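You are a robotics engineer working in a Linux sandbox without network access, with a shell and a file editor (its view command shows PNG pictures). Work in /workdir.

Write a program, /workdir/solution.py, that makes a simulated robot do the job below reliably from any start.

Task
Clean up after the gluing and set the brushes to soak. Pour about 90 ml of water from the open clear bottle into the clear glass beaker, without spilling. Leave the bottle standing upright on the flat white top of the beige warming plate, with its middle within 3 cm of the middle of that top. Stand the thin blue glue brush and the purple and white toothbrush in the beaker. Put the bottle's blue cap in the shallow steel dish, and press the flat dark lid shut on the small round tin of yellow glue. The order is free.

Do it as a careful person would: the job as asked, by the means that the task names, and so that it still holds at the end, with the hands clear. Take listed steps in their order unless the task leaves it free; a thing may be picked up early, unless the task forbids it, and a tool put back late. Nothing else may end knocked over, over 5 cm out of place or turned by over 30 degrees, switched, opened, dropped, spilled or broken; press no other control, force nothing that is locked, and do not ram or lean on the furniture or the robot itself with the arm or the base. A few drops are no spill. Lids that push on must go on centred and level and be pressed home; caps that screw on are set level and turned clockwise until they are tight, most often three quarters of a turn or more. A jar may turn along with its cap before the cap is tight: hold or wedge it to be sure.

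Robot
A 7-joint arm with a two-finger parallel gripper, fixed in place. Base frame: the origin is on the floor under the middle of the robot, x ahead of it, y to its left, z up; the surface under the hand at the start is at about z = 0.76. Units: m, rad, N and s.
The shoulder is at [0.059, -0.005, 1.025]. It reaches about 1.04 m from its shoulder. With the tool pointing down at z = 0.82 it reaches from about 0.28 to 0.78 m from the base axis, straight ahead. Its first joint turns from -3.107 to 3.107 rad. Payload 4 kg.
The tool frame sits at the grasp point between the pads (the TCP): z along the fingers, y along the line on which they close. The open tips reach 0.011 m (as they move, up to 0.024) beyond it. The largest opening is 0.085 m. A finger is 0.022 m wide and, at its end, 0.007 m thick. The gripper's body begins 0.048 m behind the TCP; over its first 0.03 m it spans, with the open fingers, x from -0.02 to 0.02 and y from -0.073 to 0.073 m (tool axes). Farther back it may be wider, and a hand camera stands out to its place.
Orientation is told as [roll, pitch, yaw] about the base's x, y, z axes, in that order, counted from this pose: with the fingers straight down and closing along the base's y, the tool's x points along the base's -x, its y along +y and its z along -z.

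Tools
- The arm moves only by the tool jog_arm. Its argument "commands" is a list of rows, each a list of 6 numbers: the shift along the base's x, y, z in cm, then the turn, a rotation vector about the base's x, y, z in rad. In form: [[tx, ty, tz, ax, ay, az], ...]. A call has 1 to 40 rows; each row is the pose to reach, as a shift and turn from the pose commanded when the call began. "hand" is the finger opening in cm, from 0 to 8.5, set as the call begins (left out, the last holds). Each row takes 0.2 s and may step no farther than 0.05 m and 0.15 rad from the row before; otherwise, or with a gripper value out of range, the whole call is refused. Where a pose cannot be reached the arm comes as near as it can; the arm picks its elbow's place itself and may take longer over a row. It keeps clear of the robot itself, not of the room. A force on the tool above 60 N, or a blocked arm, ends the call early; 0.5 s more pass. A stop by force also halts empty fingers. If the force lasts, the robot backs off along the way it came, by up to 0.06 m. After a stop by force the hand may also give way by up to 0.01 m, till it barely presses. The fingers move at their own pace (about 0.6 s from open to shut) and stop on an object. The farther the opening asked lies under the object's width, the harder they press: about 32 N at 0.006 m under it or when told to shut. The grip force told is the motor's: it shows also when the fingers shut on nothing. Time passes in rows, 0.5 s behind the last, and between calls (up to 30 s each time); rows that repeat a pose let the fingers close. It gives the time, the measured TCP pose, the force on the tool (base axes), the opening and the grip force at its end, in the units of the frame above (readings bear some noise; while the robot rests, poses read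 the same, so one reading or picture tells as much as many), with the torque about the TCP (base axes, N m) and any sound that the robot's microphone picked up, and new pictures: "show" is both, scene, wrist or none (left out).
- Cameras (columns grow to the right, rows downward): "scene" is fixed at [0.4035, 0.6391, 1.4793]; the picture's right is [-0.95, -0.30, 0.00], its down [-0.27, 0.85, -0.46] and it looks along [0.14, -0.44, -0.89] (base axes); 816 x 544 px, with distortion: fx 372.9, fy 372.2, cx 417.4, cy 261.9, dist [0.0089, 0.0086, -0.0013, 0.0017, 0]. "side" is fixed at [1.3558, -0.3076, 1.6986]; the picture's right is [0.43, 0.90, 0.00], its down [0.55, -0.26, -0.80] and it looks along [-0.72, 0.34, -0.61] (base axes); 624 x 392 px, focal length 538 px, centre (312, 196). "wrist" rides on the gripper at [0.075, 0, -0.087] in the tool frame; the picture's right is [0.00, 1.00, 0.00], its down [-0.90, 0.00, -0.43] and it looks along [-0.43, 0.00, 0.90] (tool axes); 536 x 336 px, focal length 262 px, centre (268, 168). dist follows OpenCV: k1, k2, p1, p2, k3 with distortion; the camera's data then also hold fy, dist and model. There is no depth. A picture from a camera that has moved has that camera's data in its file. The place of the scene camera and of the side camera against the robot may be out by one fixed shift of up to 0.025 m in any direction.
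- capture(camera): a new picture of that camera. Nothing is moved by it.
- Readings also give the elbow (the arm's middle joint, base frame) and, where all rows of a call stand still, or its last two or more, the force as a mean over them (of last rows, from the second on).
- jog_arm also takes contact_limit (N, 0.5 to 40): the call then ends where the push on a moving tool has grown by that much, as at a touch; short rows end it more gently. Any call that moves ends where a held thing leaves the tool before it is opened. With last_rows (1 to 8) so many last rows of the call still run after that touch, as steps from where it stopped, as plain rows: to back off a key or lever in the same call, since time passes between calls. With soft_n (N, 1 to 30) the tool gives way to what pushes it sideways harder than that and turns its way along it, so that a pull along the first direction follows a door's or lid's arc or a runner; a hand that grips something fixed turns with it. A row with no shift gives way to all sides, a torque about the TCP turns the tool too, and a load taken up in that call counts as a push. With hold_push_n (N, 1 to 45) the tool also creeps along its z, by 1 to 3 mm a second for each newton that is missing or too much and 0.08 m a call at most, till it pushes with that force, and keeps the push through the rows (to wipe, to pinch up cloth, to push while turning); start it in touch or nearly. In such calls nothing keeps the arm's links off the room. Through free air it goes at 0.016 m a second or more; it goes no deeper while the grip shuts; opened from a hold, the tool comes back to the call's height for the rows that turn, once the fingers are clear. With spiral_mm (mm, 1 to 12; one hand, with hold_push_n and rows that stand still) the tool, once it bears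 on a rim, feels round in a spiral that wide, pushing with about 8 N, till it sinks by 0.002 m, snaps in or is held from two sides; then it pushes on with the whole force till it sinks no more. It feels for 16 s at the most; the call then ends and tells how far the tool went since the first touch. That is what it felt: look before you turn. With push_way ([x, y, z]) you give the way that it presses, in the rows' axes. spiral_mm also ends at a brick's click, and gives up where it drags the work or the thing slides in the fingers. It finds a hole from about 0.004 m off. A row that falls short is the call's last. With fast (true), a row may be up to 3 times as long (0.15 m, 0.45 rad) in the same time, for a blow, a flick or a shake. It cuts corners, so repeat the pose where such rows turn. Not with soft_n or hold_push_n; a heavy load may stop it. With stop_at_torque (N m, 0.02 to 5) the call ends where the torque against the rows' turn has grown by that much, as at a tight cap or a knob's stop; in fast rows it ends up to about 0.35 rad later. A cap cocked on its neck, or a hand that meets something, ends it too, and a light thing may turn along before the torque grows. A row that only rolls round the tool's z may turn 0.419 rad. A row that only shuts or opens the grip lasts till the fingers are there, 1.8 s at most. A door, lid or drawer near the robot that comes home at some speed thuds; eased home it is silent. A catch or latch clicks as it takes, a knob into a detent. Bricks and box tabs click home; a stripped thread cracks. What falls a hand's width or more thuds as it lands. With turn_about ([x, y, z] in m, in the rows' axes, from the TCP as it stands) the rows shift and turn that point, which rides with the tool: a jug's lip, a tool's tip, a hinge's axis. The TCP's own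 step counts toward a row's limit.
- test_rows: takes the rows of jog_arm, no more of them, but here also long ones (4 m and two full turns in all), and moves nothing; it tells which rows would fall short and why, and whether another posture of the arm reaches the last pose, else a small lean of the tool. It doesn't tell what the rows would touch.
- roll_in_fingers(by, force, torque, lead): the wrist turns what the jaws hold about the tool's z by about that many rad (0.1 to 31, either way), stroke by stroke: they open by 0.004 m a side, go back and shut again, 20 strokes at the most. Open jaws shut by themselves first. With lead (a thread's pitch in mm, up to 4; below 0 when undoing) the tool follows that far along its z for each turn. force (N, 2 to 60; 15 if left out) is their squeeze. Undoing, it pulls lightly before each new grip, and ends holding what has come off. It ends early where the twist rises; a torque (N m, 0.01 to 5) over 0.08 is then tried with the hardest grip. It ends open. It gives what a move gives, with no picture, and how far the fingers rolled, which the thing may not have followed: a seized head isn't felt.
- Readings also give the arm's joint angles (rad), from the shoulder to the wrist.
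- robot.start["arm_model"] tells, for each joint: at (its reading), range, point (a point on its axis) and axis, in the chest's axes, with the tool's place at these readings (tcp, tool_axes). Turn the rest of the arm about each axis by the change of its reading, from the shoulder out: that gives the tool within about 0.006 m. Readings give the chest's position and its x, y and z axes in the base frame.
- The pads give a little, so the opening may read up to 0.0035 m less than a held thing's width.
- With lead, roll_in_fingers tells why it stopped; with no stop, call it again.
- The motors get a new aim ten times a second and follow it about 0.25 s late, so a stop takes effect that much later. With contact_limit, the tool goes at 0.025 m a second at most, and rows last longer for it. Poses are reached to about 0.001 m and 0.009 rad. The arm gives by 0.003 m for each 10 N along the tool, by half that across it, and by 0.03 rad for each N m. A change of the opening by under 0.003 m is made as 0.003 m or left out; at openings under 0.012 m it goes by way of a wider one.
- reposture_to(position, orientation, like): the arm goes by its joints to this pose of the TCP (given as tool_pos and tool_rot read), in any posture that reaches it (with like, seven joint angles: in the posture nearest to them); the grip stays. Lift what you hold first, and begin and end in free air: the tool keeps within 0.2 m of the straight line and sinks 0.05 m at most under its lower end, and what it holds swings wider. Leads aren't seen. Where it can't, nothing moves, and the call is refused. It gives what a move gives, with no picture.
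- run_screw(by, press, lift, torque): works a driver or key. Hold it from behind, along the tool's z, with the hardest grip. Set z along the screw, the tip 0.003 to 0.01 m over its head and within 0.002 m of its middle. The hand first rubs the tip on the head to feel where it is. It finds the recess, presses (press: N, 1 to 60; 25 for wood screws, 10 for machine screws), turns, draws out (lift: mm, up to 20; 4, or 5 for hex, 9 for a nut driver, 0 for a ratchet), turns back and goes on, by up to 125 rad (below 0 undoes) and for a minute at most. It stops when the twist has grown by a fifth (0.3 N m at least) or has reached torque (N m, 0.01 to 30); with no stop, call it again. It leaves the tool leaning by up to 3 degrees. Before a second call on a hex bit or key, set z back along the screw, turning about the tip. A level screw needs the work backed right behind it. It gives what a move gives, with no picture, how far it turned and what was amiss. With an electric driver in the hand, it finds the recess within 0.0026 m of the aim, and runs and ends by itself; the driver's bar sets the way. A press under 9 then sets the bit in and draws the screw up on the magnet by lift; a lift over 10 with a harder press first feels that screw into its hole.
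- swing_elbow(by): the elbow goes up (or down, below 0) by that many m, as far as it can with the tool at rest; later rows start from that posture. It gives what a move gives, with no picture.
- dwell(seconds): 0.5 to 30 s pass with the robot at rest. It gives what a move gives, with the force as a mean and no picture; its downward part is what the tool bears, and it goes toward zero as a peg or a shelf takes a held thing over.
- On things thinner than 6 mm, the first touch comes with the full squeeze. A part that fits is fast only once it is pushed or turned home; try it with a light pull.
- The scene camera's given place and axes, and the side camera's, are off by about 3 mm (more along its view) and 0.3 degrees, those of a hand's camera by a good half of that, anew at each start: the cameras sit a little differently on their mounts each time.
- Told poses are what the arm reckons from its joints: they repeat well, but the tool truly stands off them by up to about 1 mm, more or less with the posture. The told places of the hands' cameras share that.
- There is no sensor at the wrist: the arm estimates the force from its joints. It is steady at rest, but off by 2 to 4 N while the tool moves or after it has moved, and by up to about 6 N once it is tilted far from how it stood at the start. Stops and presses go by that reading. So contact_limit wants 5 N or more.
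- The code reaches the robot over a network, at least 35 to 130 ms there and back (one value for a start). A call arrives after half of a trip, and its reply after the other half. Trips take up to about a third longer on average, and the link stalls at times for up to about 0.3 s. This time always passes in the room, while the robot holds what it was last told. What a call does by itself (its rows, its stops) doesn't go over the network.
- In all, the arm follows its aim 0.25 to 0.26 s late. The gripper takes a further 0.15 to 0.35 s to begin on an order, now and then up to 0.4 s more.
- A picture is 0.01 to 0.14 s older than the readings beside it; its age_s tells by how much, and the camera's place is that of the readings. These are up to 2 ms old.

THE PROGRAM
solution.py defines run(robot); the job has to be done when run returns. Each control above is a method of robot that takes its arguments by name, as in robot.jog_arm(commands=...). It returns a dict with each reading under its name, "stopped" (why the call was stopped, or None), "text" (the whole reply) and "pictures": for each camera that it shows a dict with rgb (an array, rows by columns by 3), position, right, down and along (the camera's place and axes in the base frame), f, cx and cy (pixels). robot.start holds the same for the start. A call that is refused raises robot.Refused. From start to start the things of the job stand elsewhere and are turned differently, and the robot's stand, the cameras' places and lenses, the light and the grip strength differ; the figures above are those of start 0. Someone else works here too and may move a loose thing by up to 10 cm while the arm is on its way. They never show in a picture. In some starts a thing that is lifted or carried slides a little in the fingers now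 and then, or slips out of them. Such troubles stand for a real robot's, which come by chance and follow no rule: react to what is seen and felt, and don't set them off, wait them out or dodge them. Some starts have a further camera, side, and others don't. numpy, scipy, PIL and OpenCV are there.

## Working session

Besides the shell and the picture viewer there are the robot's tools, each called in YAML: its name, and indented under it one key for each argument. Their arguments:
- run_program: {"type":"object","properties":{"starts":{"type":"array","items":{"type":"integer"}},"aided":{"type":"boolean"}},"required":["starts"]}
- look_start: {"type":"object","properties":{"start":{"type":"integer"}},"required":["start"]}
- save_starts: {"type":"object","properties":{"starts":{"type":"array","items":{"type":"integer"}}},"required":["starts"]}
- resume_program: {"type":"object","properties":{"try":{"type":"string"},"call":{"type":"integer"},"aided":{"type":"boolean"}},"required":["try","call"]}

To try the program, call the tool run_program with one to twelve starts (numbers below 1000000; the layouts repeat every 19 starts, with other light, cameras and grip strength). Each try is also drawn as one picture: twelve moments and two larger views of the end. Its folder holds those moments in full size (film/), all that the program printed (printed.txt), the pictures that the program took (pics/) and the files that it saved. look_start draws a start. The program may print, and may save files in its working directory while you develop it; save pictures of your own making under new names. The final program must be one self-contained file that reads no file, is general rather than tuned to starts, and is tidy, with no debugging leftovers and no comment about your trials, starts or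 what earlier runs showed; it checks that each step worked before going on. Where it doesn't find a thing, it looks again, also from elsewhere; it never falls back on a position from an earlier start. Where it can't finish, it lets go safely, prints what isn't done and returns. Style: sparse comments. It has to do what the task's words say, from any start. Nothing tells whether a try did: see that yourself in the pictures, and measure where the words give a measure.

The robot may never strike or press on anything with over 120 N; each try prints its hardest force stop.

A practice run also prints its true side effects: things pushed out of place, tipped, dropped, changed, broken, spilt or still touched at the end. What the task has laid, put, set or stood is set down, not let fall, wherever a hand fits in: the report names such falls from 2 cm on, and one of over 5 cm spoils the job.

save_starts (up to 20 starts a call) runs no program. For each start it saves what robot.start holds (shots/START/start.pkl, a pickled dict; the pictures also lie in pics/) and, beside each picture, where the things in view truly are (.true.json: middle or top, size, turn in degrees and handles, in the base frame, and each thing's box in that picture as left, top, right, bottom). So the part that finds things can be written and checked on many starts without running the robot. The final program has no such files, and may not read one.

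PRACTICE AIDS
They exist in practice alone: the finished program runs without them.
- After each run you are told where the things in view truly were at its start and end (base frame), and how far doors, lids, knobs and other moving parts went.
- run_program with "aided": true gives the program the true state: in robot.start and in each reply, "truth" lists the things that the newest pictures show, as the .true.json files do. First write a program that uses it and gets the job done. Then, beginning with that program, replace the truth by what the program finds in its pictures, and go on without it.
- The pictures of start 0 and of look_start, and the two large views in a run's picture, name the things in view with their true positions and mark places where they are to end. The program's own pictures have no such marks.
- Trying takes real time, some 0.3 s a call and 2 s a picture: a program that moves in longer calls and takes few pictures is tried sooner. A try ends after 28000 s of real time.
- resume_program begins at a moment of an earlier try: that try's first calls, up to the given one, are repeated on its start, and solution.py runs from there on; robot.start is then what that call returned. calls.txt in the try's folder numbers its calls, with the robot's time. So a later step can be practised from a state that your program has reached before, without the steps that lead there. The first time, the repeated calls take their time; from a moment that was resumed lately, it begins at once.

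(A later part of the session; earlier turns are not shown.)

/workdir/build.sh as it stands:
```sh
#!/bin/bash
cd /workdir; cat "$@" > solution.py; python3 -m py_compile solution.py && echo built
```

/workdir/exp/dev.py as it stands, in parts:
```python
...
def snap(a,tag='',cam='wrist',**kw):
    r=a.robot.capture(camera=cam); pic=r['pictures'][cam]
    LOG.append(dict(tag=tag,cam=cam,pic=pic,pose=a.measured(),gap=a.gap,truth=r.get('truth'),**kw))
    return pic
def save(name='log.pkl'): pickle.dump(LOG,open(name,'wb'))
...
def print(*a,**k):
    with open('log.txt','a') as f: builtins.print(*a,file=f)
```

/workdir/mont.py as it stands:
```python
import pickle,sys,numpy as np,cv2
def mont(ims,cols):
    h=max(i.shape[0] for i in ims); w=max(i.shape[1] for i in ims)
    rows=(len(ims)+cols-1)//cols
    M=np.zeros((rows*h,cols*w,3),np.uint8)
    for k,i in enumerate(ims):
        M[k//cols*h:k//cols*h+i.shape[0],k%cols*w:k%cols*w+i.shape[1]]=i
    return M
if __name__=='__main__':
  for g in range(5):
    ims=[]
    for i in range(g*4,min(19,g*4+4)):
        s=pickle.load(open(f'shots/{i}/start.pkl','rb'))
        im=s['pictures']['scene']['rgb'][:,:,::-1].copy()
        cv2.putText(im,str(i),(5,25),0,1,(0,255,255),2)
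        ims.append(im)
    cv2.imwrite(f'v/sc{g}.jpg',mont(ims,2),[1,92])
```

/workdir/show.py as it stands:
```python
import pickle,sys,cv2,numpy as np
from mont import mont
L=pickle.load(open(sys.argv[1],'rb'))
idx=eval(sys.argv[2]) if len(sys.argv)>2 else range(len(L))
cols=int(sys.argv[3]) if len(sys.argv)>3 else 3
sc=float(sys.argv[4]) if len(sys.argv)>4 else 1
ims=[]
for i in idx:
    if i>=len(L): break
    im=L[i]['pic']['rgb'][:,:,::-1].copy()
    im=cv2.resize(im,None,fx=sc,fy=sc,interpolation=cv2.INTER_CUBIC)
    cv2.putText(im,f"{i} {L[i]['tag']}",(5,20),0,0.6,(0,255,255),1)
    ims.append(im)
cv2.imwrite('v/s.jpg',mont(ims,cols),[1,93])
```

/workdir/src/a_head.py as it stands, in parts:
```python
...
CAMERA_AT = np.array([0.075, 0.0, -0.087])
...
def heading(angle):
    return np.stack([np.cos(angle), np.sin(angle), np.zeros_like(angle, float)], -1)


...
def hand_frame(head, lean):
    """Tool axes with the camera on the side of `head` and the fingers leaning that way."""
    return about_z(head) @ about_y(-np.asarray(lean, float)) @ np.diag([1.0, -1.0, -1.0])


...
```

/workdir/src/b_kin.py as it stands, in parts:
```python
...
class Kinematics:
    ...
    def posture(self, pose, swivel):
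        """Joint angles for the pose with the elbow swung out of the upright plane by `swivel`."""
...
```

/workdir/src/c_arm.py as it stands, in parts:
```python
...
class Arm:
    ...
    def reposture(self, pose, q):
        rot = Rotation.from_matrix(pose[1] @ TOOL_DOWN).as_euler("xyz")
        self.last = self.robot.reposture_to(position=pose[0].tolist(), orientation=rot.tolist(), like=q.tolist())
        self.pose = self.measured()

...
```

View /workdir/v/s.jpg

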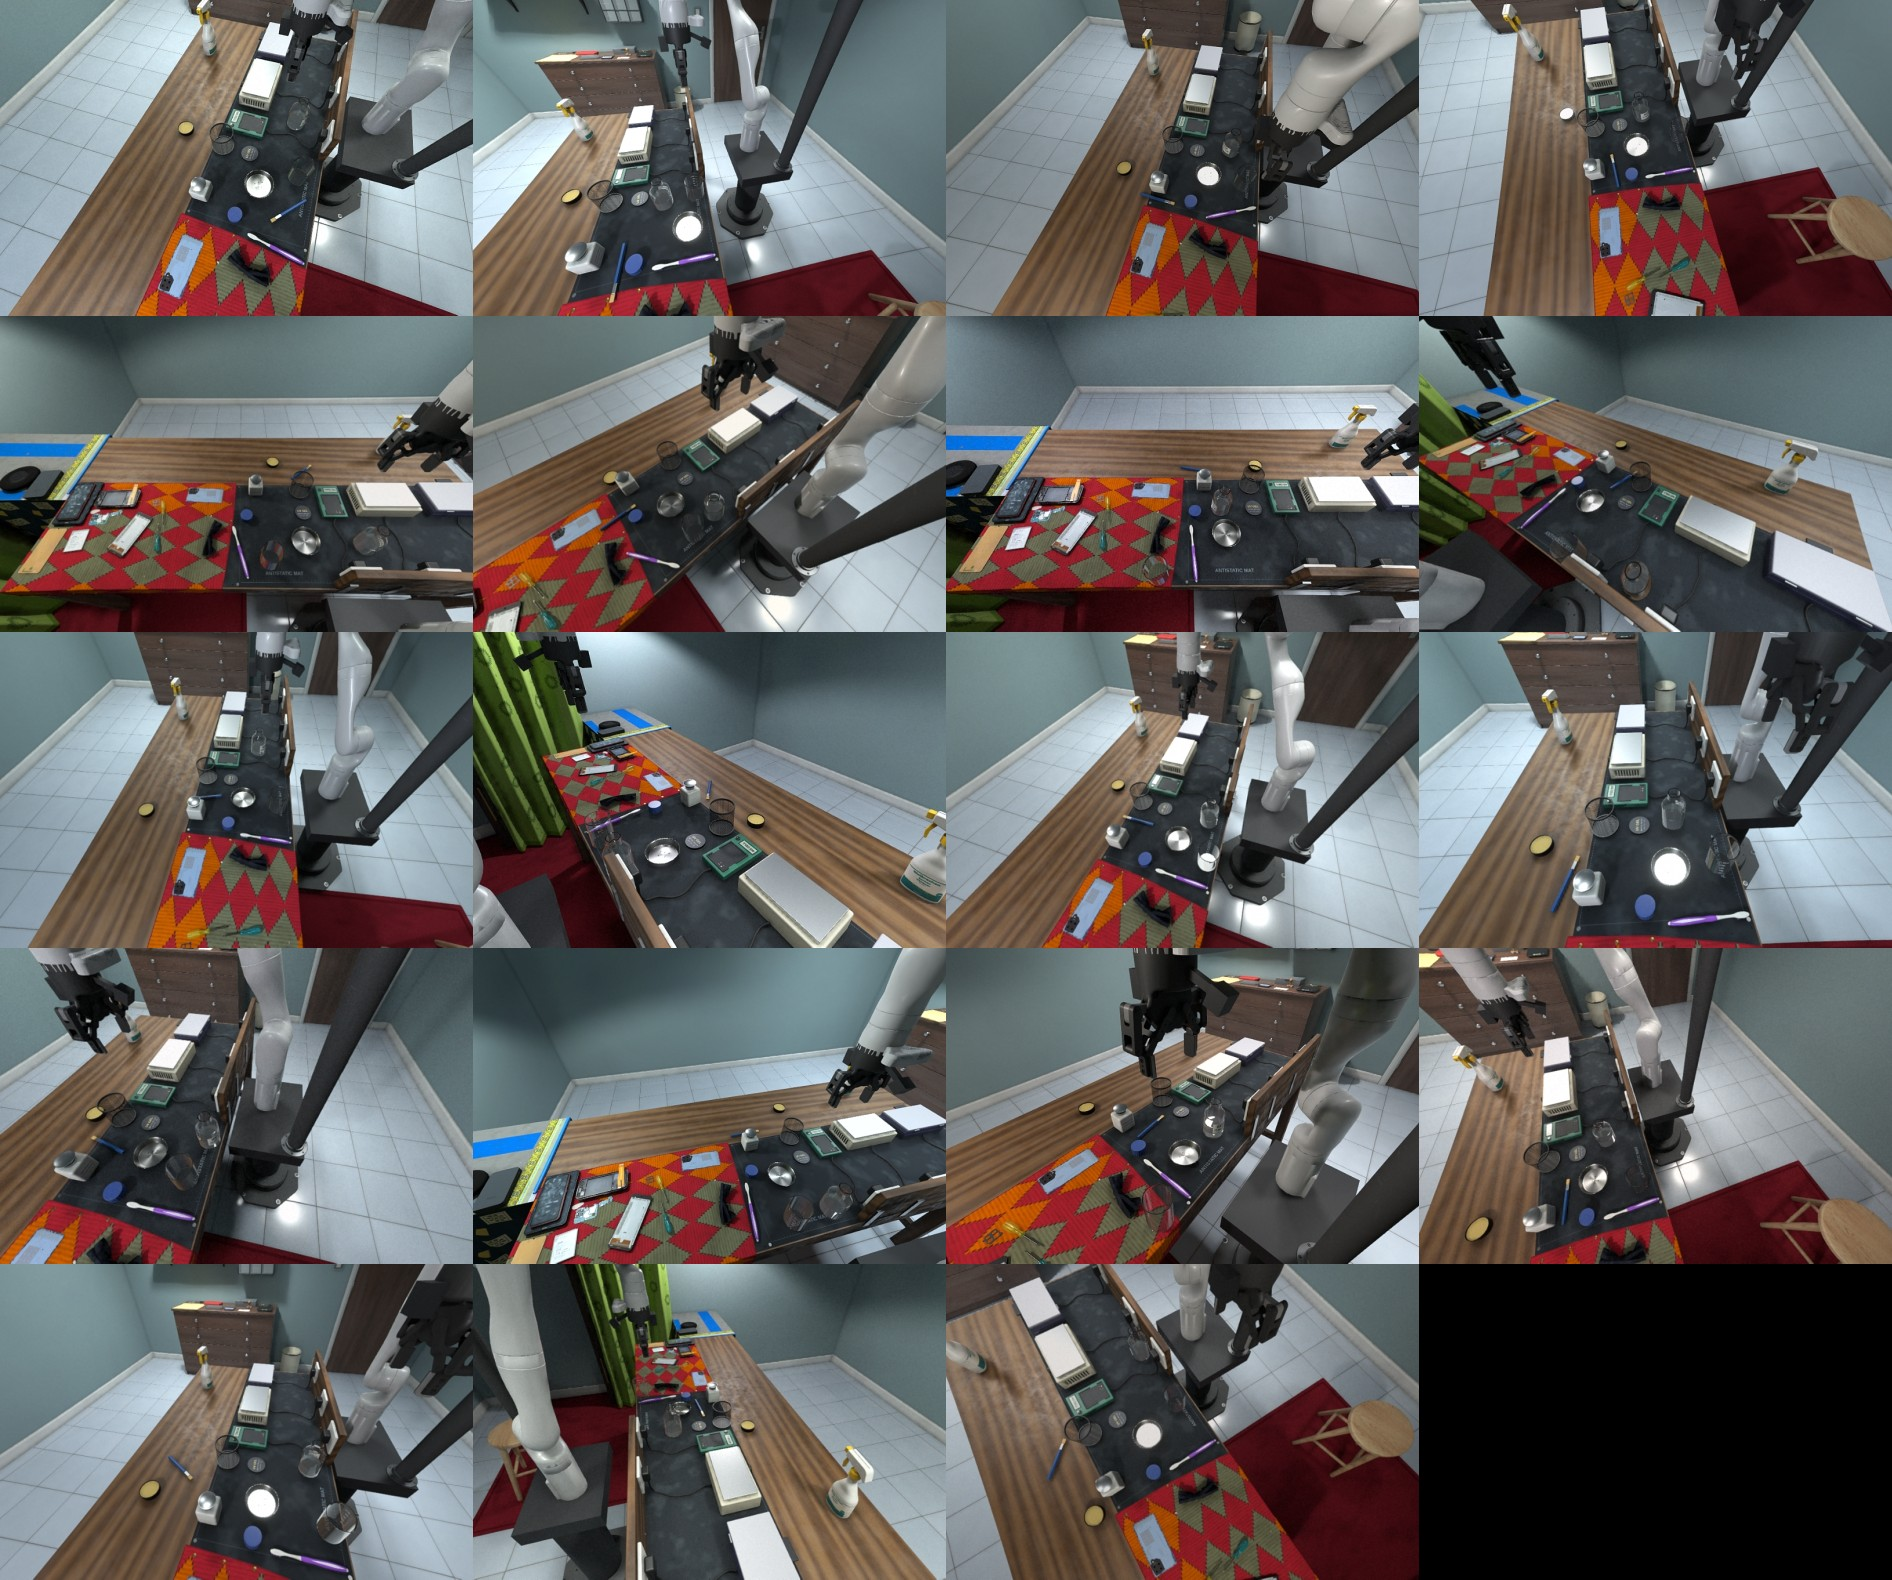

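```bash
cd /workdir && python3 - <<'E'
import json,glob,pickle,numpy as np
for n in range(0,19,3):
    s=pickle.load(open(f'shots/{n}/start.pkl','rb')); w=s['pictures']['wrist']
    print(n,{k:v for k,v in w.items() if k not in('rgb','position','right','down','along')},w['rgb'].shape)
print({k for n in range(19) for k in pickle.load(open(f'shots/{n}/start.pkl','rb'))['pictures']['wrist']})
print(s['arm_model']['range'])
L=pickle.load(open('runs/008_start45/log.pkl','rb'))
T={}
for l in L:
    for x in l['truth']: T[x['name']]=x
for k,v in T.items(): print({a:b for a,b in v.items() if a not in ('box','boxes')})
E
```

```text
0 {'f': 262.4, 'cx': 268.0, 'cy': 168.0, 'age_s': 0.034} (336, 536, 3)
3 {'f': 262.4, 'cx': 268.0, 'cy': 168.0, 'age_s': 0.022} (336, 536, 3)
6 {'f': 262.4, 'cx': 268.0, 'cy': 168.0, 'age_s': 0.018} (336, 536, 3)
9 {'f': 262.4, 'cx': 268.0, 'cy': 168.0, 'age_s': 0.035} (336, 536, 3)
12 {'f': 262.4, 'cx': 268.0, 'cy': 168.0, 'age_s': 0.026} (336, 536, 3)
15 {'f': 262.4, 'cx': 268.0, 'cy': 168.0, 'age_s': 0.128} (336, 536, 3)
18 {'f': 262.4, 'cx': 268.0, 'cy': 168.0, 'age_s': 0.022} (336, 536, 3)
{'down', 'right', 'along', 'position', 'age_s', 'rgb', 'cy', 'cx', 'f'}
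[[-3.05433, 3.05433], [-2.19911, 2.19911], [-3.05433, 3.05433], [0.03491, 2.53073], [-3.05433, 3.05433], [-2.04204, 2.04204], [-3.05433, 3.05433]]
{'name': 'rinse bottle', 'centre': [0.303, -0.398, 0.828], 'size': [0.07, 0.07, 0.136], 'yaw': -129.0, 'tilt': 0, 'foot_top_z': [0.76, 0.896]}
{'name': 'lab beaker', 'centre': [0.271, -0.188, 0.807], 'size': [0.075, 0.071, 0.095], 'yaw': -107.0, 'tilt': 0, 'foot_top_z': [0.76, 0.855]}
{'name': 'warming plate', 'centre': [0.547, -0.53, 0.797], 'size': [0.22, 0.13, 0.074], 'yaw': 90.0, 'tilt': 0, 'foot_top_z': [0.76, 0.834]}
{'name': 'glue brush', 'centre': [0.589, -0.134, 0.766], 'size': [0.138, 0.012, 0.012], 'yaw': -17.0, 'tilt': 0, 'foot_top_z': [0.76, 0.772]}
{'name': 'toothbrush', 'centre': [0.34, 0.04, 0.765], 'size': [0.184, 0.014, 0.015], 'yaw': 0.0, 'tilt': 2, 'foot_top_z': [0.755, 0.776]}
{'name': 'cap', 'centre': [0.48, 0.02, 0.773], 'size': [0.047, 0.047, 0.026], 'yaw': -90.0, 'tilt': 0, 'foot_top_z': [0.76, 0.786]}
{'name': 'screw dish', 'centre': [0.435, -0.1, 0.774], 'size': [0.1, 0.097, 0.028], 'yaw': -90.0, 'tilt': 0, 'foot_top_z': [0.76, 0.788]}
{'name': 'tin of ultraviolet glue', 'centre': [0.771, 0.025, 0.77], 'size': [0.06, 0.06, 0.02], 'yaw': -119.0, 'tilt': 0, 'foot_top_z': [0.76, 0.78]}
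{'name': 'teal screwdriver', 'centre': [0.399, 0.355, 0.768], 'size': [0.106, 0.019, 0.017], 'yaw': 13.0, 'tilt': 0, 'foot_top_z': [0.76, 0.777]}
{'name': 'black wiping cloth', 'centre': [0.395, 0.152, 0.772], 'corners': [[0.462, 0.146, 0.776], [0.333, 0.18, 0.764], [0.337, 0.136, 0.77], [0.442, 0.113, 0.777]], 'top_z': 0.791, 'own_corners': [[0.333, 0.18, 0.764], [0.344, 0.129, 0.782], [0.438, 0.119, 0.791], [0.46, 0.143, 0.76]], 'lies_open': 0.36}
{'name': 'phone frame', 'centre': [0.414, 0.46, 0.763], 'size': [0.076, 0.164, 0.006], 'yaw': 67.0, 'tilt': 180, 'foot_top_z': [0.76, 0.766]}
{'name': 'yellow screwdriver', 'centre': [0.492, 0.359, 0.769], 'size': [0.116, 0.02, 0.017], 'yaw': -164.0, 'tilt': 0, 'foot_top_z': [0.76, 0.777]}
{'name': 'blue back cover', 'centre': [0.585, 0.201, 0.761], 'size': [0.074, 0.157, 0.002], 'yaw': 178.0, 'tilt': 180, 'foot_top_z': [0.76, 0.762]}
{'name': 'alcohol dish', 'centre': [0.61, -0.02, 0.844], 'moves': 'slides', 'axis': [0.0, 0.0, -1.0], 'now': -0.0, 'shut_open': [0.0, 0.007]}
{'name': 'alcohol dispenser', 'centre': [0.61, -0.02, 0.797], 'size': [0.058, 0.058, 0.074], 'yaw': -90.0, 'tilt': 0, 'foot_top_z': [0.76, 0.834]}
{'name': 'cell charger plug', 'centre': [0.268, -0.3, 0.865], 'size': [0.036, 0.04, 0.043], 'yaw': 90.0, 'tilt': 90, 'foot_top_z': [0.845, 0.885]}
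{'name': 'glue tin lid', 'centre': [0.5, -0.21, 0.764], 'size': [0.063, 0.063, 0.008], 'yaw': -90.0, 'tilt': 0, 'foot_top_z': [0.76, 0.768]}
{'name': 'cell charger cord', 'centre': [0.353, -0.318, 0.775], 'corners': [[0.469, -0.33, 0.772], [0.279, -0.298, 0.792], [0.279, -0.301, 0.821], [0.469, -0.33, 0.772]], 'top_z': 0.835}
{'name': 'tool pot', 'centre': [0.605, -0.212, 0.809], 'size': [0.08, 0.08, 0.098], 'yaw': -90.0, 'tilt': 0, 'foot_top_z': [0.76, 0.858]}
{'name': 'cell charger', 'centre': [0.547, -0.33, 0.774], 'size': [0.096, 0.15, 0.028], 'yaw': 90.0, 'tilt': 0, 'foot_top_z': [0.76, 0.787]}
{'name': 'warming plate plug', 'centre': [0.268, -0.5, 0.865], 'size': [0.036, 0.04, 0.043], 'yaw': 90.0, 'tilt': 90, 'foot_top_z': [0.845, 0.885]}
{'name': 'warming plate cord', 'centre': [0.358, -0.519, 0.774], 'corners': [[0.479, -0.53, 0.776], [0.279, -0.498, 0.793], [0.279, -0.501, 0.821], [0.479, -0.53, 0.776]], 'top_z': 0.835}
{'name': 'cell charger key', 'centre': [0.598, -0.297, 0.786], 'handles': [[0.598, -0.297, 0.787]], 'moves': 'slides', 'axis': [0.0, 0.0, -1.0], 'now': -0.0, 'shut_open': [0.0, 0.002]}
{'name': 'camera bracket', 'centre': [0.547, 0.404, 0.761], 'size': [0.035, 0.031, 0.002], 'yaw': -90.0, 'tilt': 0, 'foot_top_z': [0.76, 0.762]}
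{'name': 'orange flex cable', 'centre': [0.564, 0.504, 0.779], 'size': [0.028, 0.077, 0.001], 'yaw': -90.0, 'tilt': 0, 'foot_top_z': [0.778, 0.78]}
{'name': 'charging board', 'centre': [0.498, 0.554, 0.762], 'size': [0.046, 0.025, 0.004], 'yaw': -76.0, 'tilt': 0, 'foot_top_z': [0.76, 0.764]}
{'name': 'grey phone power key', 'centre': [0.521, 0.552, 0.771], 'handles': [[0.52, 0.552, 0.771]], 'moves': 'slides', 'axis': [1.0, 0.03, 0.0], 'now': -0.0, 'shut_open': [0.0, 0.001]}
{'name': 'rear housing', 'centre': [0.562, 0.569, 0.776], 'size': [0.076, 0.164, 0.005], 'yaw': 2.0, 'tilt': 180, 'foot_top_z': [0.773, 0.778]}
{'name': 'phone battery', 'centre': [0.388, 0.649, 0.762], 'size': [0.062, 0.079, 0.005], 'yaw': -82.0, 'tilt': 0, 'foot_top_z': [0.76, 0.765]}
{'name': 'main board', 'centre': [0.472, 0.611, 0.762], 'size': [0.07, 0.051, 0.004], 'yaw': -88.0, 'tilt': 0, 'foot_top_z': [0.76, 0.764]}
{'name': 'display panel', 'centre': [0.357, 0.745, 0.761], 'size': [0.07, 0.154, 0.002], 'yaw': -91.0, 'tilt': 0, 'foot_top_z': [0.76, 0.762]}
{'name': 'scrap of paper', 'centre': [0.505, 0.644, 0.761], 'corners': [[0.516, 0.627, 0.76], [0.513, 0.663, 0.76], [0.494, 0.661, 0.76], [0.497, 0.625, 0.76]], 'top_z': 0.761, 'own_corners': [[0.494, 0.661, 0.76], [0.497, 0.625, 0.76], [0.516, 0.627, 0.76], [0.513, 0.663, 0.76]], 'lies_open': 1.0}
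{'name': 'flex cable end', 'centre': [0.615, 0.51, 0.779], 'moves': 'turns', 'axis': [0.0, -1.0, 0.0], 'pivot': [0.602, 0.508, 0.779], 'now': -0.0, 'shut_open': [-100.0, 100.0]}
{'name': 'grey phone', 'centre': [0.562, 0.569, 0.766], 'size': [0.172, 0.083, 0.013], 'yaw': -89.0, 'tilt': 0, 'foot_top_z': [0.76, 0.773]}
{'name': 'warming plate key', 'centre': [0.614, -0.452, 0.793], 'handles': [[0.616, -0.452, 0.793]], 'moves': 'slides', 'axis': [-1.0, 0.0, 0.0], 'now': -0.0, 'shut_open': [0.0, 0.002]}
{'name': 'warming plate dial', 'centre': [0.62, -0.508, 0.791], 'handles': [[0.621, -0.508, 0.791]], 'moves': 'turns', 'axis': [-1.0, 0.0, 0.0], 'pivot': [0.612, -0.508, 0.791], 'now': -90.0, 'shut_open': [-90.0, 90.0]}
```

```bash
cd /workdir && cat > exp/e6.py <<'E'
def run(robot):
    a=Arm(robot); t0=time.time()
    S=[(0.41,z,0.15) for z in (73,50,27,4,-19,-42,-65)]+[(0.53,z,0.4456) for z in (-50,-30,-10,10,30,50,68)]+[(0.70,z,0.4456) for z in (42,24,6,-12,-30)]
    try:
      for n,(r,az,lean) in enumerate(S):
        az=np.radians(az); R=hand_frame(az,lean)
        pose=(a.kin.shoulder*[1,1,0]+r*heading(az)+[0,0,1.19]-R@CAMERA_AT,R)
        q=a.kin.posture(pose,np.array([0.]))[0]
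        try: a.reposture(pose,q)
        except robot.Refused as e: print(n,'refused',e); continue
        print(n,a.last['t'],q.round(2),(a.joints-q).round(2),(a.pose[0]-pose[0]).round(4))
        snap(a,f'{n}')
    except Exception as e: print('ERR',repr(e))
    print(time.time()-t0,a.last['t'],a.joints)
    save()
E
./build.sh src/a_head.py src/b_kin.py src/c_arm.py exp/dev.py exp/e6.py
```

```text
built
```

run_program:
  starts: [57,63,64,66,71,72,75]
  aided: true

```text
start 57: the program ran to its end; ended at 43 s after 38 calls; force stops 0; side effects: none; picture: runs/009_start57/film.png
truly, at the start (base frame, m): rinse bottle middle [0.366, 0.1, 0.828], turned -100.0 degrees; lab beaker middle [0.312, 0.324, 0.807], turned 52.0 degrees; warming plate top [0.547, -0.03, 0.834], turned -90.0 degrees; glue brush middle [0.318, 0.451, 0.766], turned 47.0 degrees; toothbrush middle [0.334, 0.576, 0.765], turned -9.0 degrees; cap middle [0.48, 0.52, 0.773], turned -90.0 degrees; screw dish middle [0.435, 0.4, 0.774], turned -90.0 degrees; tin of ultraviolet glue middle [0.768, 0.264, 0.77], turned -113.0 degrees; warming plate plug middle [0.268, 0.0, 0.865], turned 90.0 degrees; ultraviolet lamp box plug middle [0.268, -0.27, 0.865], turned 90.0 degrees; warming plate cord middle [0.358, -0.019, 0.774]; cell charger plug middle [0.268, 0.2, 0.865], turned 90.0 degrees; warming plate middle [0.547, -0.03, 0.797], turned 90.0 degrees
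truly, at the end (base frame, m): rinse bottle middle [0.366, 0.1, 0.828], turned -100.0 degrees; lab beaker middle [0.312, 0.324, 0.807], turned 52.0 degrees; warming plate top [0.547, -0.03, 0.834], turned -90.0 degrees; glue brush middle [0.318, 0.451, 0.766], turned 47.0 degrees; toothbrush middle [0.334, 0.576, 0.765], turned -9.0 degrees; cap middle [0.48, 0.52, 0.773], turned -90.0 degrees; screw dish middle [0.435, 0.4, 0.774], turned -90.0 degrees; tin of ultraviolet glue middle [0.768, 0.264, 0.77], turned -113.0 degrees; ultraviolet box lid middle [0.549, -0.3, 0.821], turned to -0.0 degrees (shut 0.0, open 100.0); screen cleaner spray trigger middle [0.85, -0.161, 0.94], turned to -0.0 degrees (shut 0.0, open 20.0); ultraviolet lamp box middle [0.547, -0.3, 0.788], turned 90.0 degrees; ultraviolet lamp box key middle [0.613, -0.23, 0.779], slid to -0.0 (shut 0.0, open 0.002); screen cleaner spray middle [0.85, -0.192, 0.872], turned -90.0 degrees; ultraviolet lamp box cord middle [0.358, -0.289, 0.774]; warming plate middle [0.547, -0.03, 0.797], turned 90.0 degrees; ultraviolet lamp box plug middle [0.268, -0.27, 0.865], turned 90.0 degrees
truly, parts that move: cell charger key slides from 0 (shut) to 2 (open) mm: -0 at the start, -0 to -0 on the way, -0 at the end; warming plate key slides from 0 (shut) to 2 (open) mm: -0 at the start, -0 to -0 on the way, -0 at the end; warming plate dial turns from -90 (shut) to 90 (open) degrees: -90 at the start, -90 to -90 on the way, -90 at the end; ultraviolet box lid turns from 0 (shut) to 100 (open) degrees: -0 at the start, -0 to -0 on the way, -0 at the end; ultraviolet lamp box key slides from 0 (shut) to 2 (open) mm: -0 at the start, -0 to -0 on the way, -0 at the end; screen cleaner spray trigger turns from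 0 (shut) to 20 (open) degrees: -0 at the start, -0 to -0 on the way, -0 at the end; alcohol dish slides from 0 (shut) to 7 (open) mm: -0 at the start, -0 to -0 on the way, -0 at the end

start 63: the program ran to its end; ended at 43 s after 38 calls; force stops 0; side effects: none; picture: runs/009_start63/film.png
truly, at the start (base frame, m): rinse bottle middle [0.452, 0.37, 0.828], turned -175.0 degrees; lab beaker middle [0.219, 0.595, 0.807], turned -72.0 degrees; warming plate top [0.497, -0.08, 0.834], turned -90.0 degrees; glue brush middle [0.64, 0.461, 0.766], turned -103.0 degrees; toothbrush middle [0.286, 0.479, 0.765], turned 5.0 degrees; cap middle [0.43, 0.47, 0.773], turned -90.0 degrees; screw dish middle [0.344, 0.362, 0.774], turned 173.0 degrees; tin of ultraviolet glue middle [0.658, 0.191, 0.77], turned -89.0 degrees; cell charger plug middle [0.218, 0.15, 0.865], turned 90.0 degrees; alcohol dish middle [0.56, 0.43, 0.844], slid to -0.0 (shut 0.0, open 0.007); glue tin lid middle [0.45, 0.24, 0.764], turned -90.0 degrees; cell charger cord middle [0.303, 0.132, 0.775]; alcohol dispenser middle [0.56, 0.43, 0.797], turned -90.0 degrees; black wiping cloth middle [0.345, 0.602, 0.772], its own corners [[0.283, 0.63, 0.764], [0.294, 0.579, 0.782], [0.388, 0.569, 0.791], [0.41, 0.593, 0.76]], 36% lying open; tool pot middle [0.555, 0.238, 0.809], turned -90.0 degrees
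truly, at the end (base frame, m): rinse bottle middle [0.452, 0.37, 0.828], turned -175.0 degrees; lab beaker middle [0.219, 0.595, 0.807], turned -72.0 degrees; warming plate top [0.497, -0.08, 0.834], turned -90.0 degrees; glue brush middle [0.64, 0.461, 0.766], turned -103.0 degrees; toothbrush middle [0.286, 0.479, 0.765], turned 5.0 degrees; cap middle [0.43, 0.47, 0.773], turned -90.0 degrees; screw dish middle [0.344, 0.362, 0.774], turned 173.0 degrees; tin of ultraviolet glue middle [0.658, 0.191, 0.77], turned -89.0 degrees; screen cleaner spray trigger middle [0.8, -0.211, 0.94], turned to -0.0 degrees (shut 0.0, open 20.0); ultraviolet box lid middle [0.499, -0.35, 0.821], turned to -0.0 degrees (shut 0.0, open 100.0); screen cleaner spray middle [0.8, -0.242, 0.872], turned -90.0 degrees; ultraviolet lamp box key middle [0.563, -0.28, 0.779], slid to -0.0 (shut 0.0, open 0.002); ultraviolet lamp box middle [0.497, -0.35, 0.788], turned 90.0 degrees; warming plate dial middle [0.57, -0.058, 0.791], turned to -90.0 degrees (shut -90.0, open 90.0); warming plate middle [0.497, -0.08, 0.797], turned 90.0 degrees; warming plate key middle [0.564, -0.002, 0.793], slid to -0.0 (shut 0.0, open 0.002)
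truly, parts that move: alcohol dish slides from 0 (shut) to 7 (open) mm: -0 at the start, -0 to -0 on the way, -0 at the end; cell charger key slides from 0 (shut) to 2 (open) mm: -0 at the start, -0 to -0 on the way, -0 at the end; warming plate key slides from 0 (shut) to 2 (open) mm: -0 at the start, -0 to -0 on the way, -0 at the end; warming plate dial turns from -90 (shut) to 90 (open) degrees: -90 at the start, -90 to -90 on the way, -90 at the end; ultraviolet box lid turns from 0 (shut) to 100 (open) degrees: -0 at the start, -0 to -0 on the way, -0 at the end; ultraviolet lamp box key slides from 0 (shut) to 2 (open) mm: -0 at the start, -0 to -0 on the way, -0 at the end; screen cleaner spray trigger turns from 0 (shut) to 20 (open) degrees: -0 at the start, -0 to -0 on the way, -0 at the end

start 64: the program ran to its end; ended at 41 s after 38 calls; force stops 0; side effects: none; picture: runs/009_start64/film.png
truly, at the start (base frame, m): rinse bottle middle [0.303, -0.398, 0.828], turned -129.0 degrees; lab beaker middle [0.272, -0.188, 0.807], turned -107.0 degrees; warming plate top [0.547, -0.53, 0.834], turned -90.0 degrees; glue brush middle [0.589, -0.134, 0.766], turned -17.0 degrees; toothbrush middle [0.34, 0.04, 0.765], turned 0.0 degrees; cap middle [0.48, 0.02, 0.773], turned -90.0 degrees; screw dish middle [0.435, -0.1, 0.774], turned -90.0 degrees; tin of ultraviolet glue middle [0.771, 0.025, 0.77], turned -119.0 degrees; cell charger plug middle [0.268, -0.3, 0.865], turned 90.0 degrees; warming plate plug middle [0.268, -0.5, 0.865], turned 90.0 degrees; cell charger cord middle [0.353, -0.318, 0.775]; warming plate cord middle [0.358, -0.519, 0.774]
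truly, at the end (base frame, m): rinse bottle middle [0.303, -0.398, 0.828], turned -129.0 degrees; lab beaker middle [0.272, -0.188, 0.807], turned -107.0 degrees; warming plate top [0.547, -0.53, 0.834], turned -90.0 degrees; glue brush middle [0.589, -0.134, 0.766], turned -17.0 degrees; toothbrush middle [0.34, 0.04, 0.765], turned 0.0 degrees; cap middle [0.48, 0.02, 0.773], turned -90.0 degrees; screw dish middle [0.435, -0.1, 0.774], turned -90.0 degrees; tin of ultraviolet glue middle [0.771, 0.025, 0.77], turned -119.0 degrees; cell charger key middle [0.598, -0.297, 0.786], slid to -0.0 (shut 0.0, open 0.002); tool pot middle [0.605, -0.212, 0.809], turned -90.0 degrees; warming plate key middle [0.614, -0.452, 0.793], slid to -0.0 (shut 0.0, open 0.002); cell charger middle [0.547, -0.33, 0.774], turned 90.0 degrees; warming plate dial middle [0.62, -0.508, 0.791], turned to -90.0 degrees (shut -90.0, open 90.0); warming plate middle [0.547, -0.53, 0.797], turned 90.0 degrees; glue tin lid middle [0.5, -0.21, 0.764], turned -90.0 degrees; alcohol dish middle [0.61, -0.02, 0.844], slid to -0.0 (shut 0.0, open 0.007)
truly, parts that move: alcohol dish slides from 0 (shut) to 7 (open) mm: -0 at the start, -0 to -0 on the way, -0 at the end; cell charger key slides from 0 (shut) to 2 (open) mm: -0 at the start, -0 to -0 on the way, -0 at the end; flex cable end turns from -100 (shut) to 100 (open) degrees: -0 at the start, -0 to -0 on the way, -0 at the end; warming plate key slides from 0 (shut) to 2 (open) mm: -0 at the start, -0 to -0 on the way, -0 at the end; warming plate dial turns from -90 (shut) to 90 (open) degrees: -90 at the start, -90 to -90 on the way, -90 at the end

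start 66: the program ran to its end; ended at 47 s after 38 calls; force stops 0; side effects: none; picture: runs/009_start66/film.png
truly, at the start (base frame, m): rinse bottle middle [0.326, 0.062, 0.828], turned -62.0 degrees; lab beaker middle [0.33, 0.221, 0.807], turned -178.0 degrees; warming plate top [0.597, -0.28, 0.834], turned -90.0 degrees; glue brush middle [0.765, 0.251, 0.766], turned -132.0 degrees; toothbrush middle [0.39, 0.29, 0.765], turned 0.0 degrees; cap middle [0.53, 0.27, 0.773], turned -90.0 degrees; screw dish middle [0.443, 0.049, 0.774], turned 9.0 degrees; tin of ultraviolet glue middle [0.766, -0.011, 0.77], turned 38.0 degrees; black wiping cloth middle [0.445, 0.403, 0.772], its own corners [[0.383, 0.43, 0.764], [0.394, 0.379, 0.782], [0.488, 0.369, 0.791], [0.51, 0.393, 0.76]], 36% lying open; alcohol dish middle [0.66, 0.23, 0.844], slid to -0.0 (shut 0.0, open 0.007); cell charger plug middle [0.318, -0.05, 0.865], turned 90.0 degrees; alcohol dispenser middle [0.66, 0.23, 0.797], turned -90.0 degrees; teal screwdriver middle [0.449, 0.605, 0.768], turned 13.0 degrees
truly, at the end (base frame, m): rinse bottle middle [0.326, 0.062, 0.828], turned -62.0 degrees; lab beaker middle [0.33, 0.221, 0.807], turned -178.0 degrees; warming plate top [0.597, -0.28, 0.834], turned -90.0 degrees; glue brush middle [0.765, 0.251, 0.766], turned -132.0 degrees; toothbrush middle [0.39, 0.29, 0.765], turned 0.0 degrees; cap middle [0.53, 0.27, 0.773], turned -90.0 degrees; screw dish middle [0.443, 0.049, 0.774], turned 9.0 degrees; tin of ultraviolet glue middle [0.766, -0.011, 0.77], turned 38.0 degrees; warming plate middle [0.597, -0.28, 0.797], turned 90.0 degrees; warming plate dial middle [0.67, -0.258, 0.791], turned to -90.0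 degrees (shut -90.0, open 90.0); warming plate key middle [0.664, -0.202, 0.793], slid to -0.0 (shut 0.0, open 0.002); ultraviolet lamp box key middle [0.663, -0.48, 0.779], slid to -0.0 (shut 0.0, open 0.002); ultraviolet box lid middle [0.599, -0.55, 0.821], turned to -0.0 degrees (shut 0.0, open 100.0); screen cleaner spray middle [0.9, -0.442, 0.872], turned -90.0 degrees; ultraviolet lamp box middle [0.597, -0.55, 0.788], turned 90.0 degrees; warming plate plug middle [0.318, -0.25, 0.865], turned 90.0 degrees
truly, parts that move: alcohol dish slides from 0 (shut) to 7 (open) mm: -0 at the start, -0 to -0 on the way, -0 at the end; cell charger key slides from 0 (shut) to 2 (open) mm: -0 at the start, -0 to -0 on the way, -0 at the end; ultraviolet box lid turns from 0 (shut) to 100 (open) degrees: -0 at the start, -0 to -0 on the way, -0 at the end; warming plate key slides from 0 (shut) to 2 (open) mm: -0 at the start, -0 to -0 on the way, -0 at the end; warming plate dial turns from -90 (shut) to 90 (open) degrees: -90 at the start, -90 to -90 on the way, -90 at the end; ultraviolet lamp box key slides from 0 (shut) to 2 (open) mm: -0 at the start, -0 to -0 on the way, -0 at the end

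start 71: the program ran to its end; ended at 43 s after 38 calls; force stops 0; side effects: none; picture: runs/009_start71/film.png
truly, at the start (base frame, m): rinse bottle middle [0.345, -0.004, 0.828], turned -102.0 degrees; lab beaker middle [0.273, 0.325, 0.807], turned 81.0 degrees; warming plate top [0.547, -0.33, 0.834], turned -90.0 degrees; glue brush middle [0.53, 0.121, 0.766], turned -84.0 degrees; toothbrush middle [0.34, 0.24, 0.765], turned 0.0 degrees; cap middle [0.48, 0.22, 0.773], turned -90.0 degrees; screw dish middle [0.348, 0.146, 0.774], turned 92.0 degrees; tin of ultraviolet glue middle [0.796, 0.219, 0.77], turned 61.0 degrees; cell charger plug middle [0.268, -0.1, 0.865], turned 90.0 degrees; alcohol dish middle [0.61, 0.18, 0.844], slid to -0.0 (shut 0.0, open 0.007); black wiping cloth middle [0.395, 0.352, 0.772], its own corners [[0.333, 0.38, 0.764], [0.344, 0.329, 0.782], [0.438, 0.319, 0.791], [0.46, 0.343, 0.76]], 36% lying open
truly, at the end (base frame, m): rinse bottle middle [0.345, -0.004, 0.828], turned -102.0 degrees; lab beaker middle [0.273, 0.325, 0.807], turned 81.0 degrees; warming plate top [0.547, -0.33, 0.834], turned -90.0 degrees; glue brush middle [0.53, 0.121, 0.766], turned -84.0 degrees; toothbrush middle [0.34, 0.24, 0.765], turned 0.0 degrees; cap middle [0.48, 0.22, 0.773], turned -90.0 degrees; screw dish middle [0.348, 0.146, 0.774], turned 92.0 degrees; tin of ultraviolet glue middle [0.796, 0.219, 0.77], turned 61.0 degrees; screen cleaner spray trigger middle [0.85, -0.461, 0.94], turned to -0.0 degrees (shut 0.0, open 20.0); warming plate dial middle [0.62, -0.308, 0.791], turned to -90.0 degrees (shut -90.0, open 90.0); warming plate middle [0.547, -0.33, 0.797], turned 90.0 degrees; warming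 plate key middle [0.614, -0.252, 0.793], slid to -0.0 (shut 0.0, open 0.002); screen cleaner spray middle [0.85, -0.492, 0.872], turned -90.0 degrees; ultraviolet lamp box key middle [0.612, -0.53, 0.779], slid to -0.0 (shut 0.0, open 0.002); cell charger middle [0.547, -0.13, 0.774], turned 90.0 degrees; cell charger key middle [0.598, -0.097, 0.786], slid to -0.0 (shut 0.0, open 0.002)
truly, parts that move: alcohol dish slides from 0 (shut) to 7 (open) mm: -0 at the start, -0 to -0 on the way, -0 at the end; cell charger key slides from 0 (shut) to 2 (open) mm: -0 at the start, -0 to -0 on the way, -0 at the end; warming plate dial turns from -90 (shut) to 90 (open) degrees: -90 at the start, -90 to -90 on the way, -90 at the end; ultraviolet box lid turns from 0 (shut) to 100 (open) degrees: -0 at the start, -0 to -0 on the way, -0 at the end; warming plate key slides from 0 (shut) to 2 (open) mm: -0 at the start, -0 to -0 on the way, -0 at the end; screen cleaner spray trigger turns from 0 (shut) to 20 (open) degrees: -0 at the start, -0 to -0 on the way, -0 at the end; ultraviolet lamp box key slides from 0 (shut) to 2 (open) mm: -0 at the start, -0 to -0 on the way, -0 at the end

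start 72: the program ran to its end; ended at 45 s after 38 calls; force stops 0; side effects: none; picture: runs/009_start72/film.png
truly, at the start (base frame, m): rinse bottle middle [0.333, 0.265, 0.828], turned 54.0 degrees; lab beaker middle [0.249, 0.466, 0.807], turned 63.0 degrees; warming plate top [0.497, -0.03, 0.834], turned -90.0 degrees; glue brush middle [0.498, 0.446, 0.766], turned -98.0 degrees; toothbrush middle [0.29, 0.54, 0.765], turned 0.0 degrees; cap middle [0.43, 0.52, 0.773], turned -90.0 degrees; screw dish middle [0.397, 0.411, 0.774], turned -4.0 degrees; tin of ultraviolet glue middle [0.747, 0.441, 0.77], turned -9.0 degrees; cell charger plug middle [0.218, 0.2, 0.865], turned 90.0 degrees; glue tin lid middle [0.45, 0.29, 0.764], turned -90.0 degrees; cell charger cord middle [0.303, 0.182, 0.775]; tool pot middle [0.555, 0.288, 0.809], turned -90.0 degrees; cell charger middle [0.497, 0.17, 0.774], turned 90.0 degrees; cell charger key middle [0.548, 0.203, 0.786], slid to -0.0 (shut 0.0, open 0.002); alcohol dish middle [0.56, 0.48, 0.844], slid to -0.0 (shut 0.0, open 0.007); warming plate plug middle [0.218, 0.0, 0.865], turned 90.0 degrees
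truly, at the end (base frame, m): rinse bottle middle [0.333, 0.265, 0.828], turned 54.0 degrees; lab beaker middle [0.249, 0.466, 0.807], turned 63.0 degrees; warming plate top [0.497, -0.03, 0.834], turned -90.0 degrees; glue brush middle [0.498, 0.446, 0.766], turned -98.0 degrees; toothbrush middle [0.29, 0.54, 0.765], turned 0.0 degrees; cap middle [0.43, 0.52, 0.773], turned -90.0 degrees; screw dish middle [0.397, 0.411, 0.774], turned -4.0 degrees; tin of ultraviolet glue middle [0.747, 0.441, 0.77], turned -9.0 degrees; screen cleaner spray trigger middle [0.8, -0.161, 0.94], turned to -0.0 degrees (shut 0.0, open 20.0); ultraviolet box lid middle [0.499, -0.3, 0.821], turned to -0.0 degrees (shut 0.0, open 100.0); screen cleaner spray middle [0.8, -0.192, 0.872], turned -90.0 degrees; ultraviolet lamp box key middle [0.563, -0.23, 0.779], slid to -0.0 (shut 0.0, open 0.002); ultraviolet lamp box middle [0.497, -0.3, 0.788], turned 90.0 degrees; warming plate middle [0.497, -0.03, 0.797], turned 90.0 degrees; warming plate dial middle [0.57, -0.008, 0.791], turned to -90.0 degrees (shut -90.0, open 90.0)
truly, parts that move: cell charger key slides from 0 (shut) to 2 (open) mm: -0 at the start, -0 to -0 on the way, -0 at the end; alcohol dish slides from 0 (shut) to 7 (open) mm: -0 at the start, -0 to -0 on the way, -0 at the end; warming plate dial turns from -90 (shut) to 90 (open) degrees: -90 at the start, -90 to -90 on the way, -90 at the end; ultraviolet box lid turns from 0 (shut) to 100 (open) degrees: -0 at the start, -0 to -0 on the way, -0 at the end; screen cleaner spray trigger turns from 0 (shut) to 20 (open) degrees: -0 at the start, -0 to -0 on the way, -0 at the end; warming plate key slides from 0 (shut) to 2 (open) mm: -0 at the start, -0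 to -0 on the way, -0 at the end; ultraviolet lamp box key slides from 0 (shut) to 2 (open) mm: -0 at the start, -0 to -0 on the way, -0 at the end

start 75: the program ran to its end; ended at 43 s after 38 calls; force stops 0; side effects: none; picture: runs/009_start75/film.png
truly, at the start (base frame, m): rinse bottle middle [0.295, -0.006, 0.828], turned 54.0 degrees; lab beaker middle [0.291, 0.249, 0.807], turned 52.0 degrees; warming plate top [0.547, -0.13, 0.834], turned -90.0 degrees; glue brush middle [0.735, 0.204, 0.766], turned -135.0 degrees; toothbrush middle [0.34, 0.44, 0.765], turned 0.0 degrees; cap middle [0.48, 0.42, 0.773], turned -90.0 degrees; screw dish middle [0.435, 0.3, 0.774], turned -90.0 degrees; tin of ultraviolet glue middle [0.699, 0.434, 0.77], turned -140.0 degrees; cell charger plug middle [0.268, 0.1, 0.865], turned 90.0 degrees
truly, at the end (base frame, m): rinse bottle middle [0.295, -0.006, 0.828], turned 54.0 degrees; lab beaker middle [0.291, 0.249, 0.807], turned 52.0 degrees; warming plate top [0.547, -0.13, 0.834], turned -90.0 degrees; glue brush middle [0.735, 0.204, 0.766], turned -135.0 degrees; toothbrush middle [0.34, 0.44, 0.765], turned 0.0 degrees; cap middle [0.48, 0.42, 0.773], turned -90.0 degrees; screw dish middle [0.435, 0.3, 0.774], turned -90.0 degrees; tin of ultraviolet glue middle [0.699, 0.434, 0.77], turned -140.0 degrees; screen cleaner spray trigger middle [0.85, -0.261, 0.94], turned to -0.0 degrees (shut 0.0, open 20.0); ultraviolet box lid middle [0.549, -0.4, 0.821], turned to -0.0 degrees (shut 0.0, open 100.0); ultraviolet lamp box key middle [0.613, -0.33, 0.779], slid to -0.0 (shut 0.0, open 0.002); screen cleaner spray middle [0.85, -0.292, 0.872], turned -90.0 degrees; ultraviolet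 lamp box middle [0.547, -0.4, 0.788], turned 90.0 degrees; warming plate middle [0.547, -0.13, 0.797], turned 90.0 degrees; warming plate dial middle [0.62, -0.108, 0.791], turned to -90.0 degrees (shut -90.0, open 90.0); warming plate key middle [0.614, -0.052, 0.793], slid to -0.0 (shut 0.0, open 0.002)
truly, parts that move: alcohol dish slides from 0 (shut) to 7 (open) mm: -0 at the start, -0 to -0 on the way, -0 at the end; cell charger key slides from 0 (shut) to 2 (open) mm: -0 at the start, -0 to -0 on the way, -0 at the end; warming plate key slides from 0 (shut) to 2 (open) mm: -0 at the start, -0 to -0 on the way, -0 at the end; warming plate dial turns from -90 (shut) to 90 (open) degrees: -90 at the start, -90 to -90 on the way, -90 at the end; ultraviolet box lid turns from 0 (shut) to 100 (open) degrees: -0 at the start, -0 to -0 on the way, -0 at the end; screen cleaner spray trigger turns from 0 (shut) to 20 (open) degrees: -0 at the start, -0 to -0 on the way, -0 at the end; ultraviolet lamp box key slides from 0 (shut) to 2 (open) mm: -0 at the start, -0 to -0 on the way, -0 at the end
```

```bash
cd /workdir && grep -c refused runs/009_*/log.txt; cat runs/009_start63/log.txt | cut -c1-150 | head -22; python3 show.py runs/009_start63/log.pkl "[0,1,2,3,10,11,12,13,14]" 3 1
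```

```text
runs/009_start57/log.txt:0
runs/009_start63/log.txt:0
runs/009_start64/log.txt:0
runs/009_start66/log.txt:0
runs/009_start71/log.txt:0
runs/009_start72/log.txt:0
runs/009_start75/log.txt:0
0 7.0 [ 1.27 -0.02  0.    1.74 -0.    1.27  0.  ] [-0.03  0.   -0.03 -0.01  0.    0.    0.  ] [0.0005 0.0002 0.0003]
1 8.8 [ 0.87 -0.02  0.    1.74 -0.    1.27  0.  ] [ 0.15 -0.    0.15 -0.    0.    0.   -0.  ] [ 0.0005 -0.0006  0.0002]
2 11.1 [ 0.47 -0.02  0.    1.74 -0.    1.27  0.  ] [ 0.34 -0.01  0.33  0.01  0.01 -0.   -0.01] [ 0.0001 -0.0002 -0.0001]
3 13.8 [ 0.07 -0.02  0.    1.74 -0.    1.27  0.  ] [ 0.17 -0.01  0.17  0.01  0.01 -0.   -0.  ] [-0.0001 -0.0004 -0.0004]
4 16.0 [-0.33 -0.02  0.    1.74 -0.    1.27  0.  ] [ 0.36 -0.01  0.36  0.    0.01  0.   -0.  ] [-0.     -0.0007  0.0002]
5 18.8 [-0.74 -0.02  0.    1.74 -0.    1.27  0.  ] [ 0.29 -0.01  0.28  0.01  0.01 -0.   -0.  ] [ 0.0001 -0.0003 -0.0002]
6 21.3 [-1.14 -0.02  0.    1.74 -0.    1.27  0.  ] [ 0.11 -0.    0.11  0.   -0.   -0.    0.  ] [-0.0006 -0.0003  0.0001]
7 23.3 [-0.88  0.15  0.    1.69 -0.    0.86  0.  ] [ 0.02  0.    0.02 -0.    0.    0.   -0.  ] [0.0007 0.0002 0.0001]
8 24.9 [-0.53  0.15  0.    1.69 -0.    0.86  0.  ] [-0.02  0.   -0.02 -0.    0.    0.   -0.  ] [ 0.0006  0.0001 -0.0001]
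9 26.7 [-0.18  0.15  0.    1.69 -0.    0.86  0.  ] [-0.01 -0.   -0.01 -0.    0.01 -0.   -0.  ] [ 0.0003  0.0006 -0.0001]
10 28.4 [ 0.17  0.15  0.    1.69 -0.    0.86  0.  ] [-0.05  0.   -0.07 -0.    0.02  0.   -0.02] [0.0004 0.0007 0.0003]
11 30.2 [ 0.52  0.15  0.    1.69 -0.    0.86  0.  ] [-0.01  0.   -0.02 -0.    0.02  0.   -0.02] [-0.0006  0.0006 -0.0001]
12 31.9 [ 0.87  0.15  0.    1.69 -0.    0.86  0.  ] [-0.03  0.   -0.04 -0.01  0.01  0.01 -0.01] [-0.0006  0.0001 -0.0001]
13 33.7 [ 1.18  0.15  0.    1.69 -0.    0.86  0.  ] [-0.02  0.   -0.03 -0.01  0.01  0.01 -0.01] [-0.0004  0.0001  0.0003]
14 36.2 [ 0.73  0.56 -0.    1.09 -0.    1.05  0.  ] [-0.    0.    0.   -0.01 -0.01  0.01  0.01] [ 0.0002 -0.0002  0.0001]
15 37.8 [ 0.42  0.56 -0.    1.09 -0.    1.05  0.  ] [-0.01  0.   -0.   -0.   -0.    0.    0.01] [-0.0001 -0.     -0.0004]
16 39.4 [ 0.1   0.56 -0.    1.09 -0.    1.05  0.  ] [-0.    0.   -0.   -0.   -0.    0.01  0.  ] [-0.0004 -0.0005  0.0003]
17 41.8 [-0.21  0.56 -0.    1.09 -0.    1.05  0.  ] [ 0.01  0.    0.02  0.   -0.02 -0.    0.01] [ 0.0006  0.0009 -0.0002]
18 43.4 [-0.53  0.56 -0.    1.09 -0.    1.05  0.  ] [ 0.   -0.    0.01  0.   -0.01  0.    0.01] [-0.0006  0.0003  0.0001]
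54.985995054244995 43.4 [-0.524  0.557  0.007  1.089 -0.01   1.052  0.012]
```

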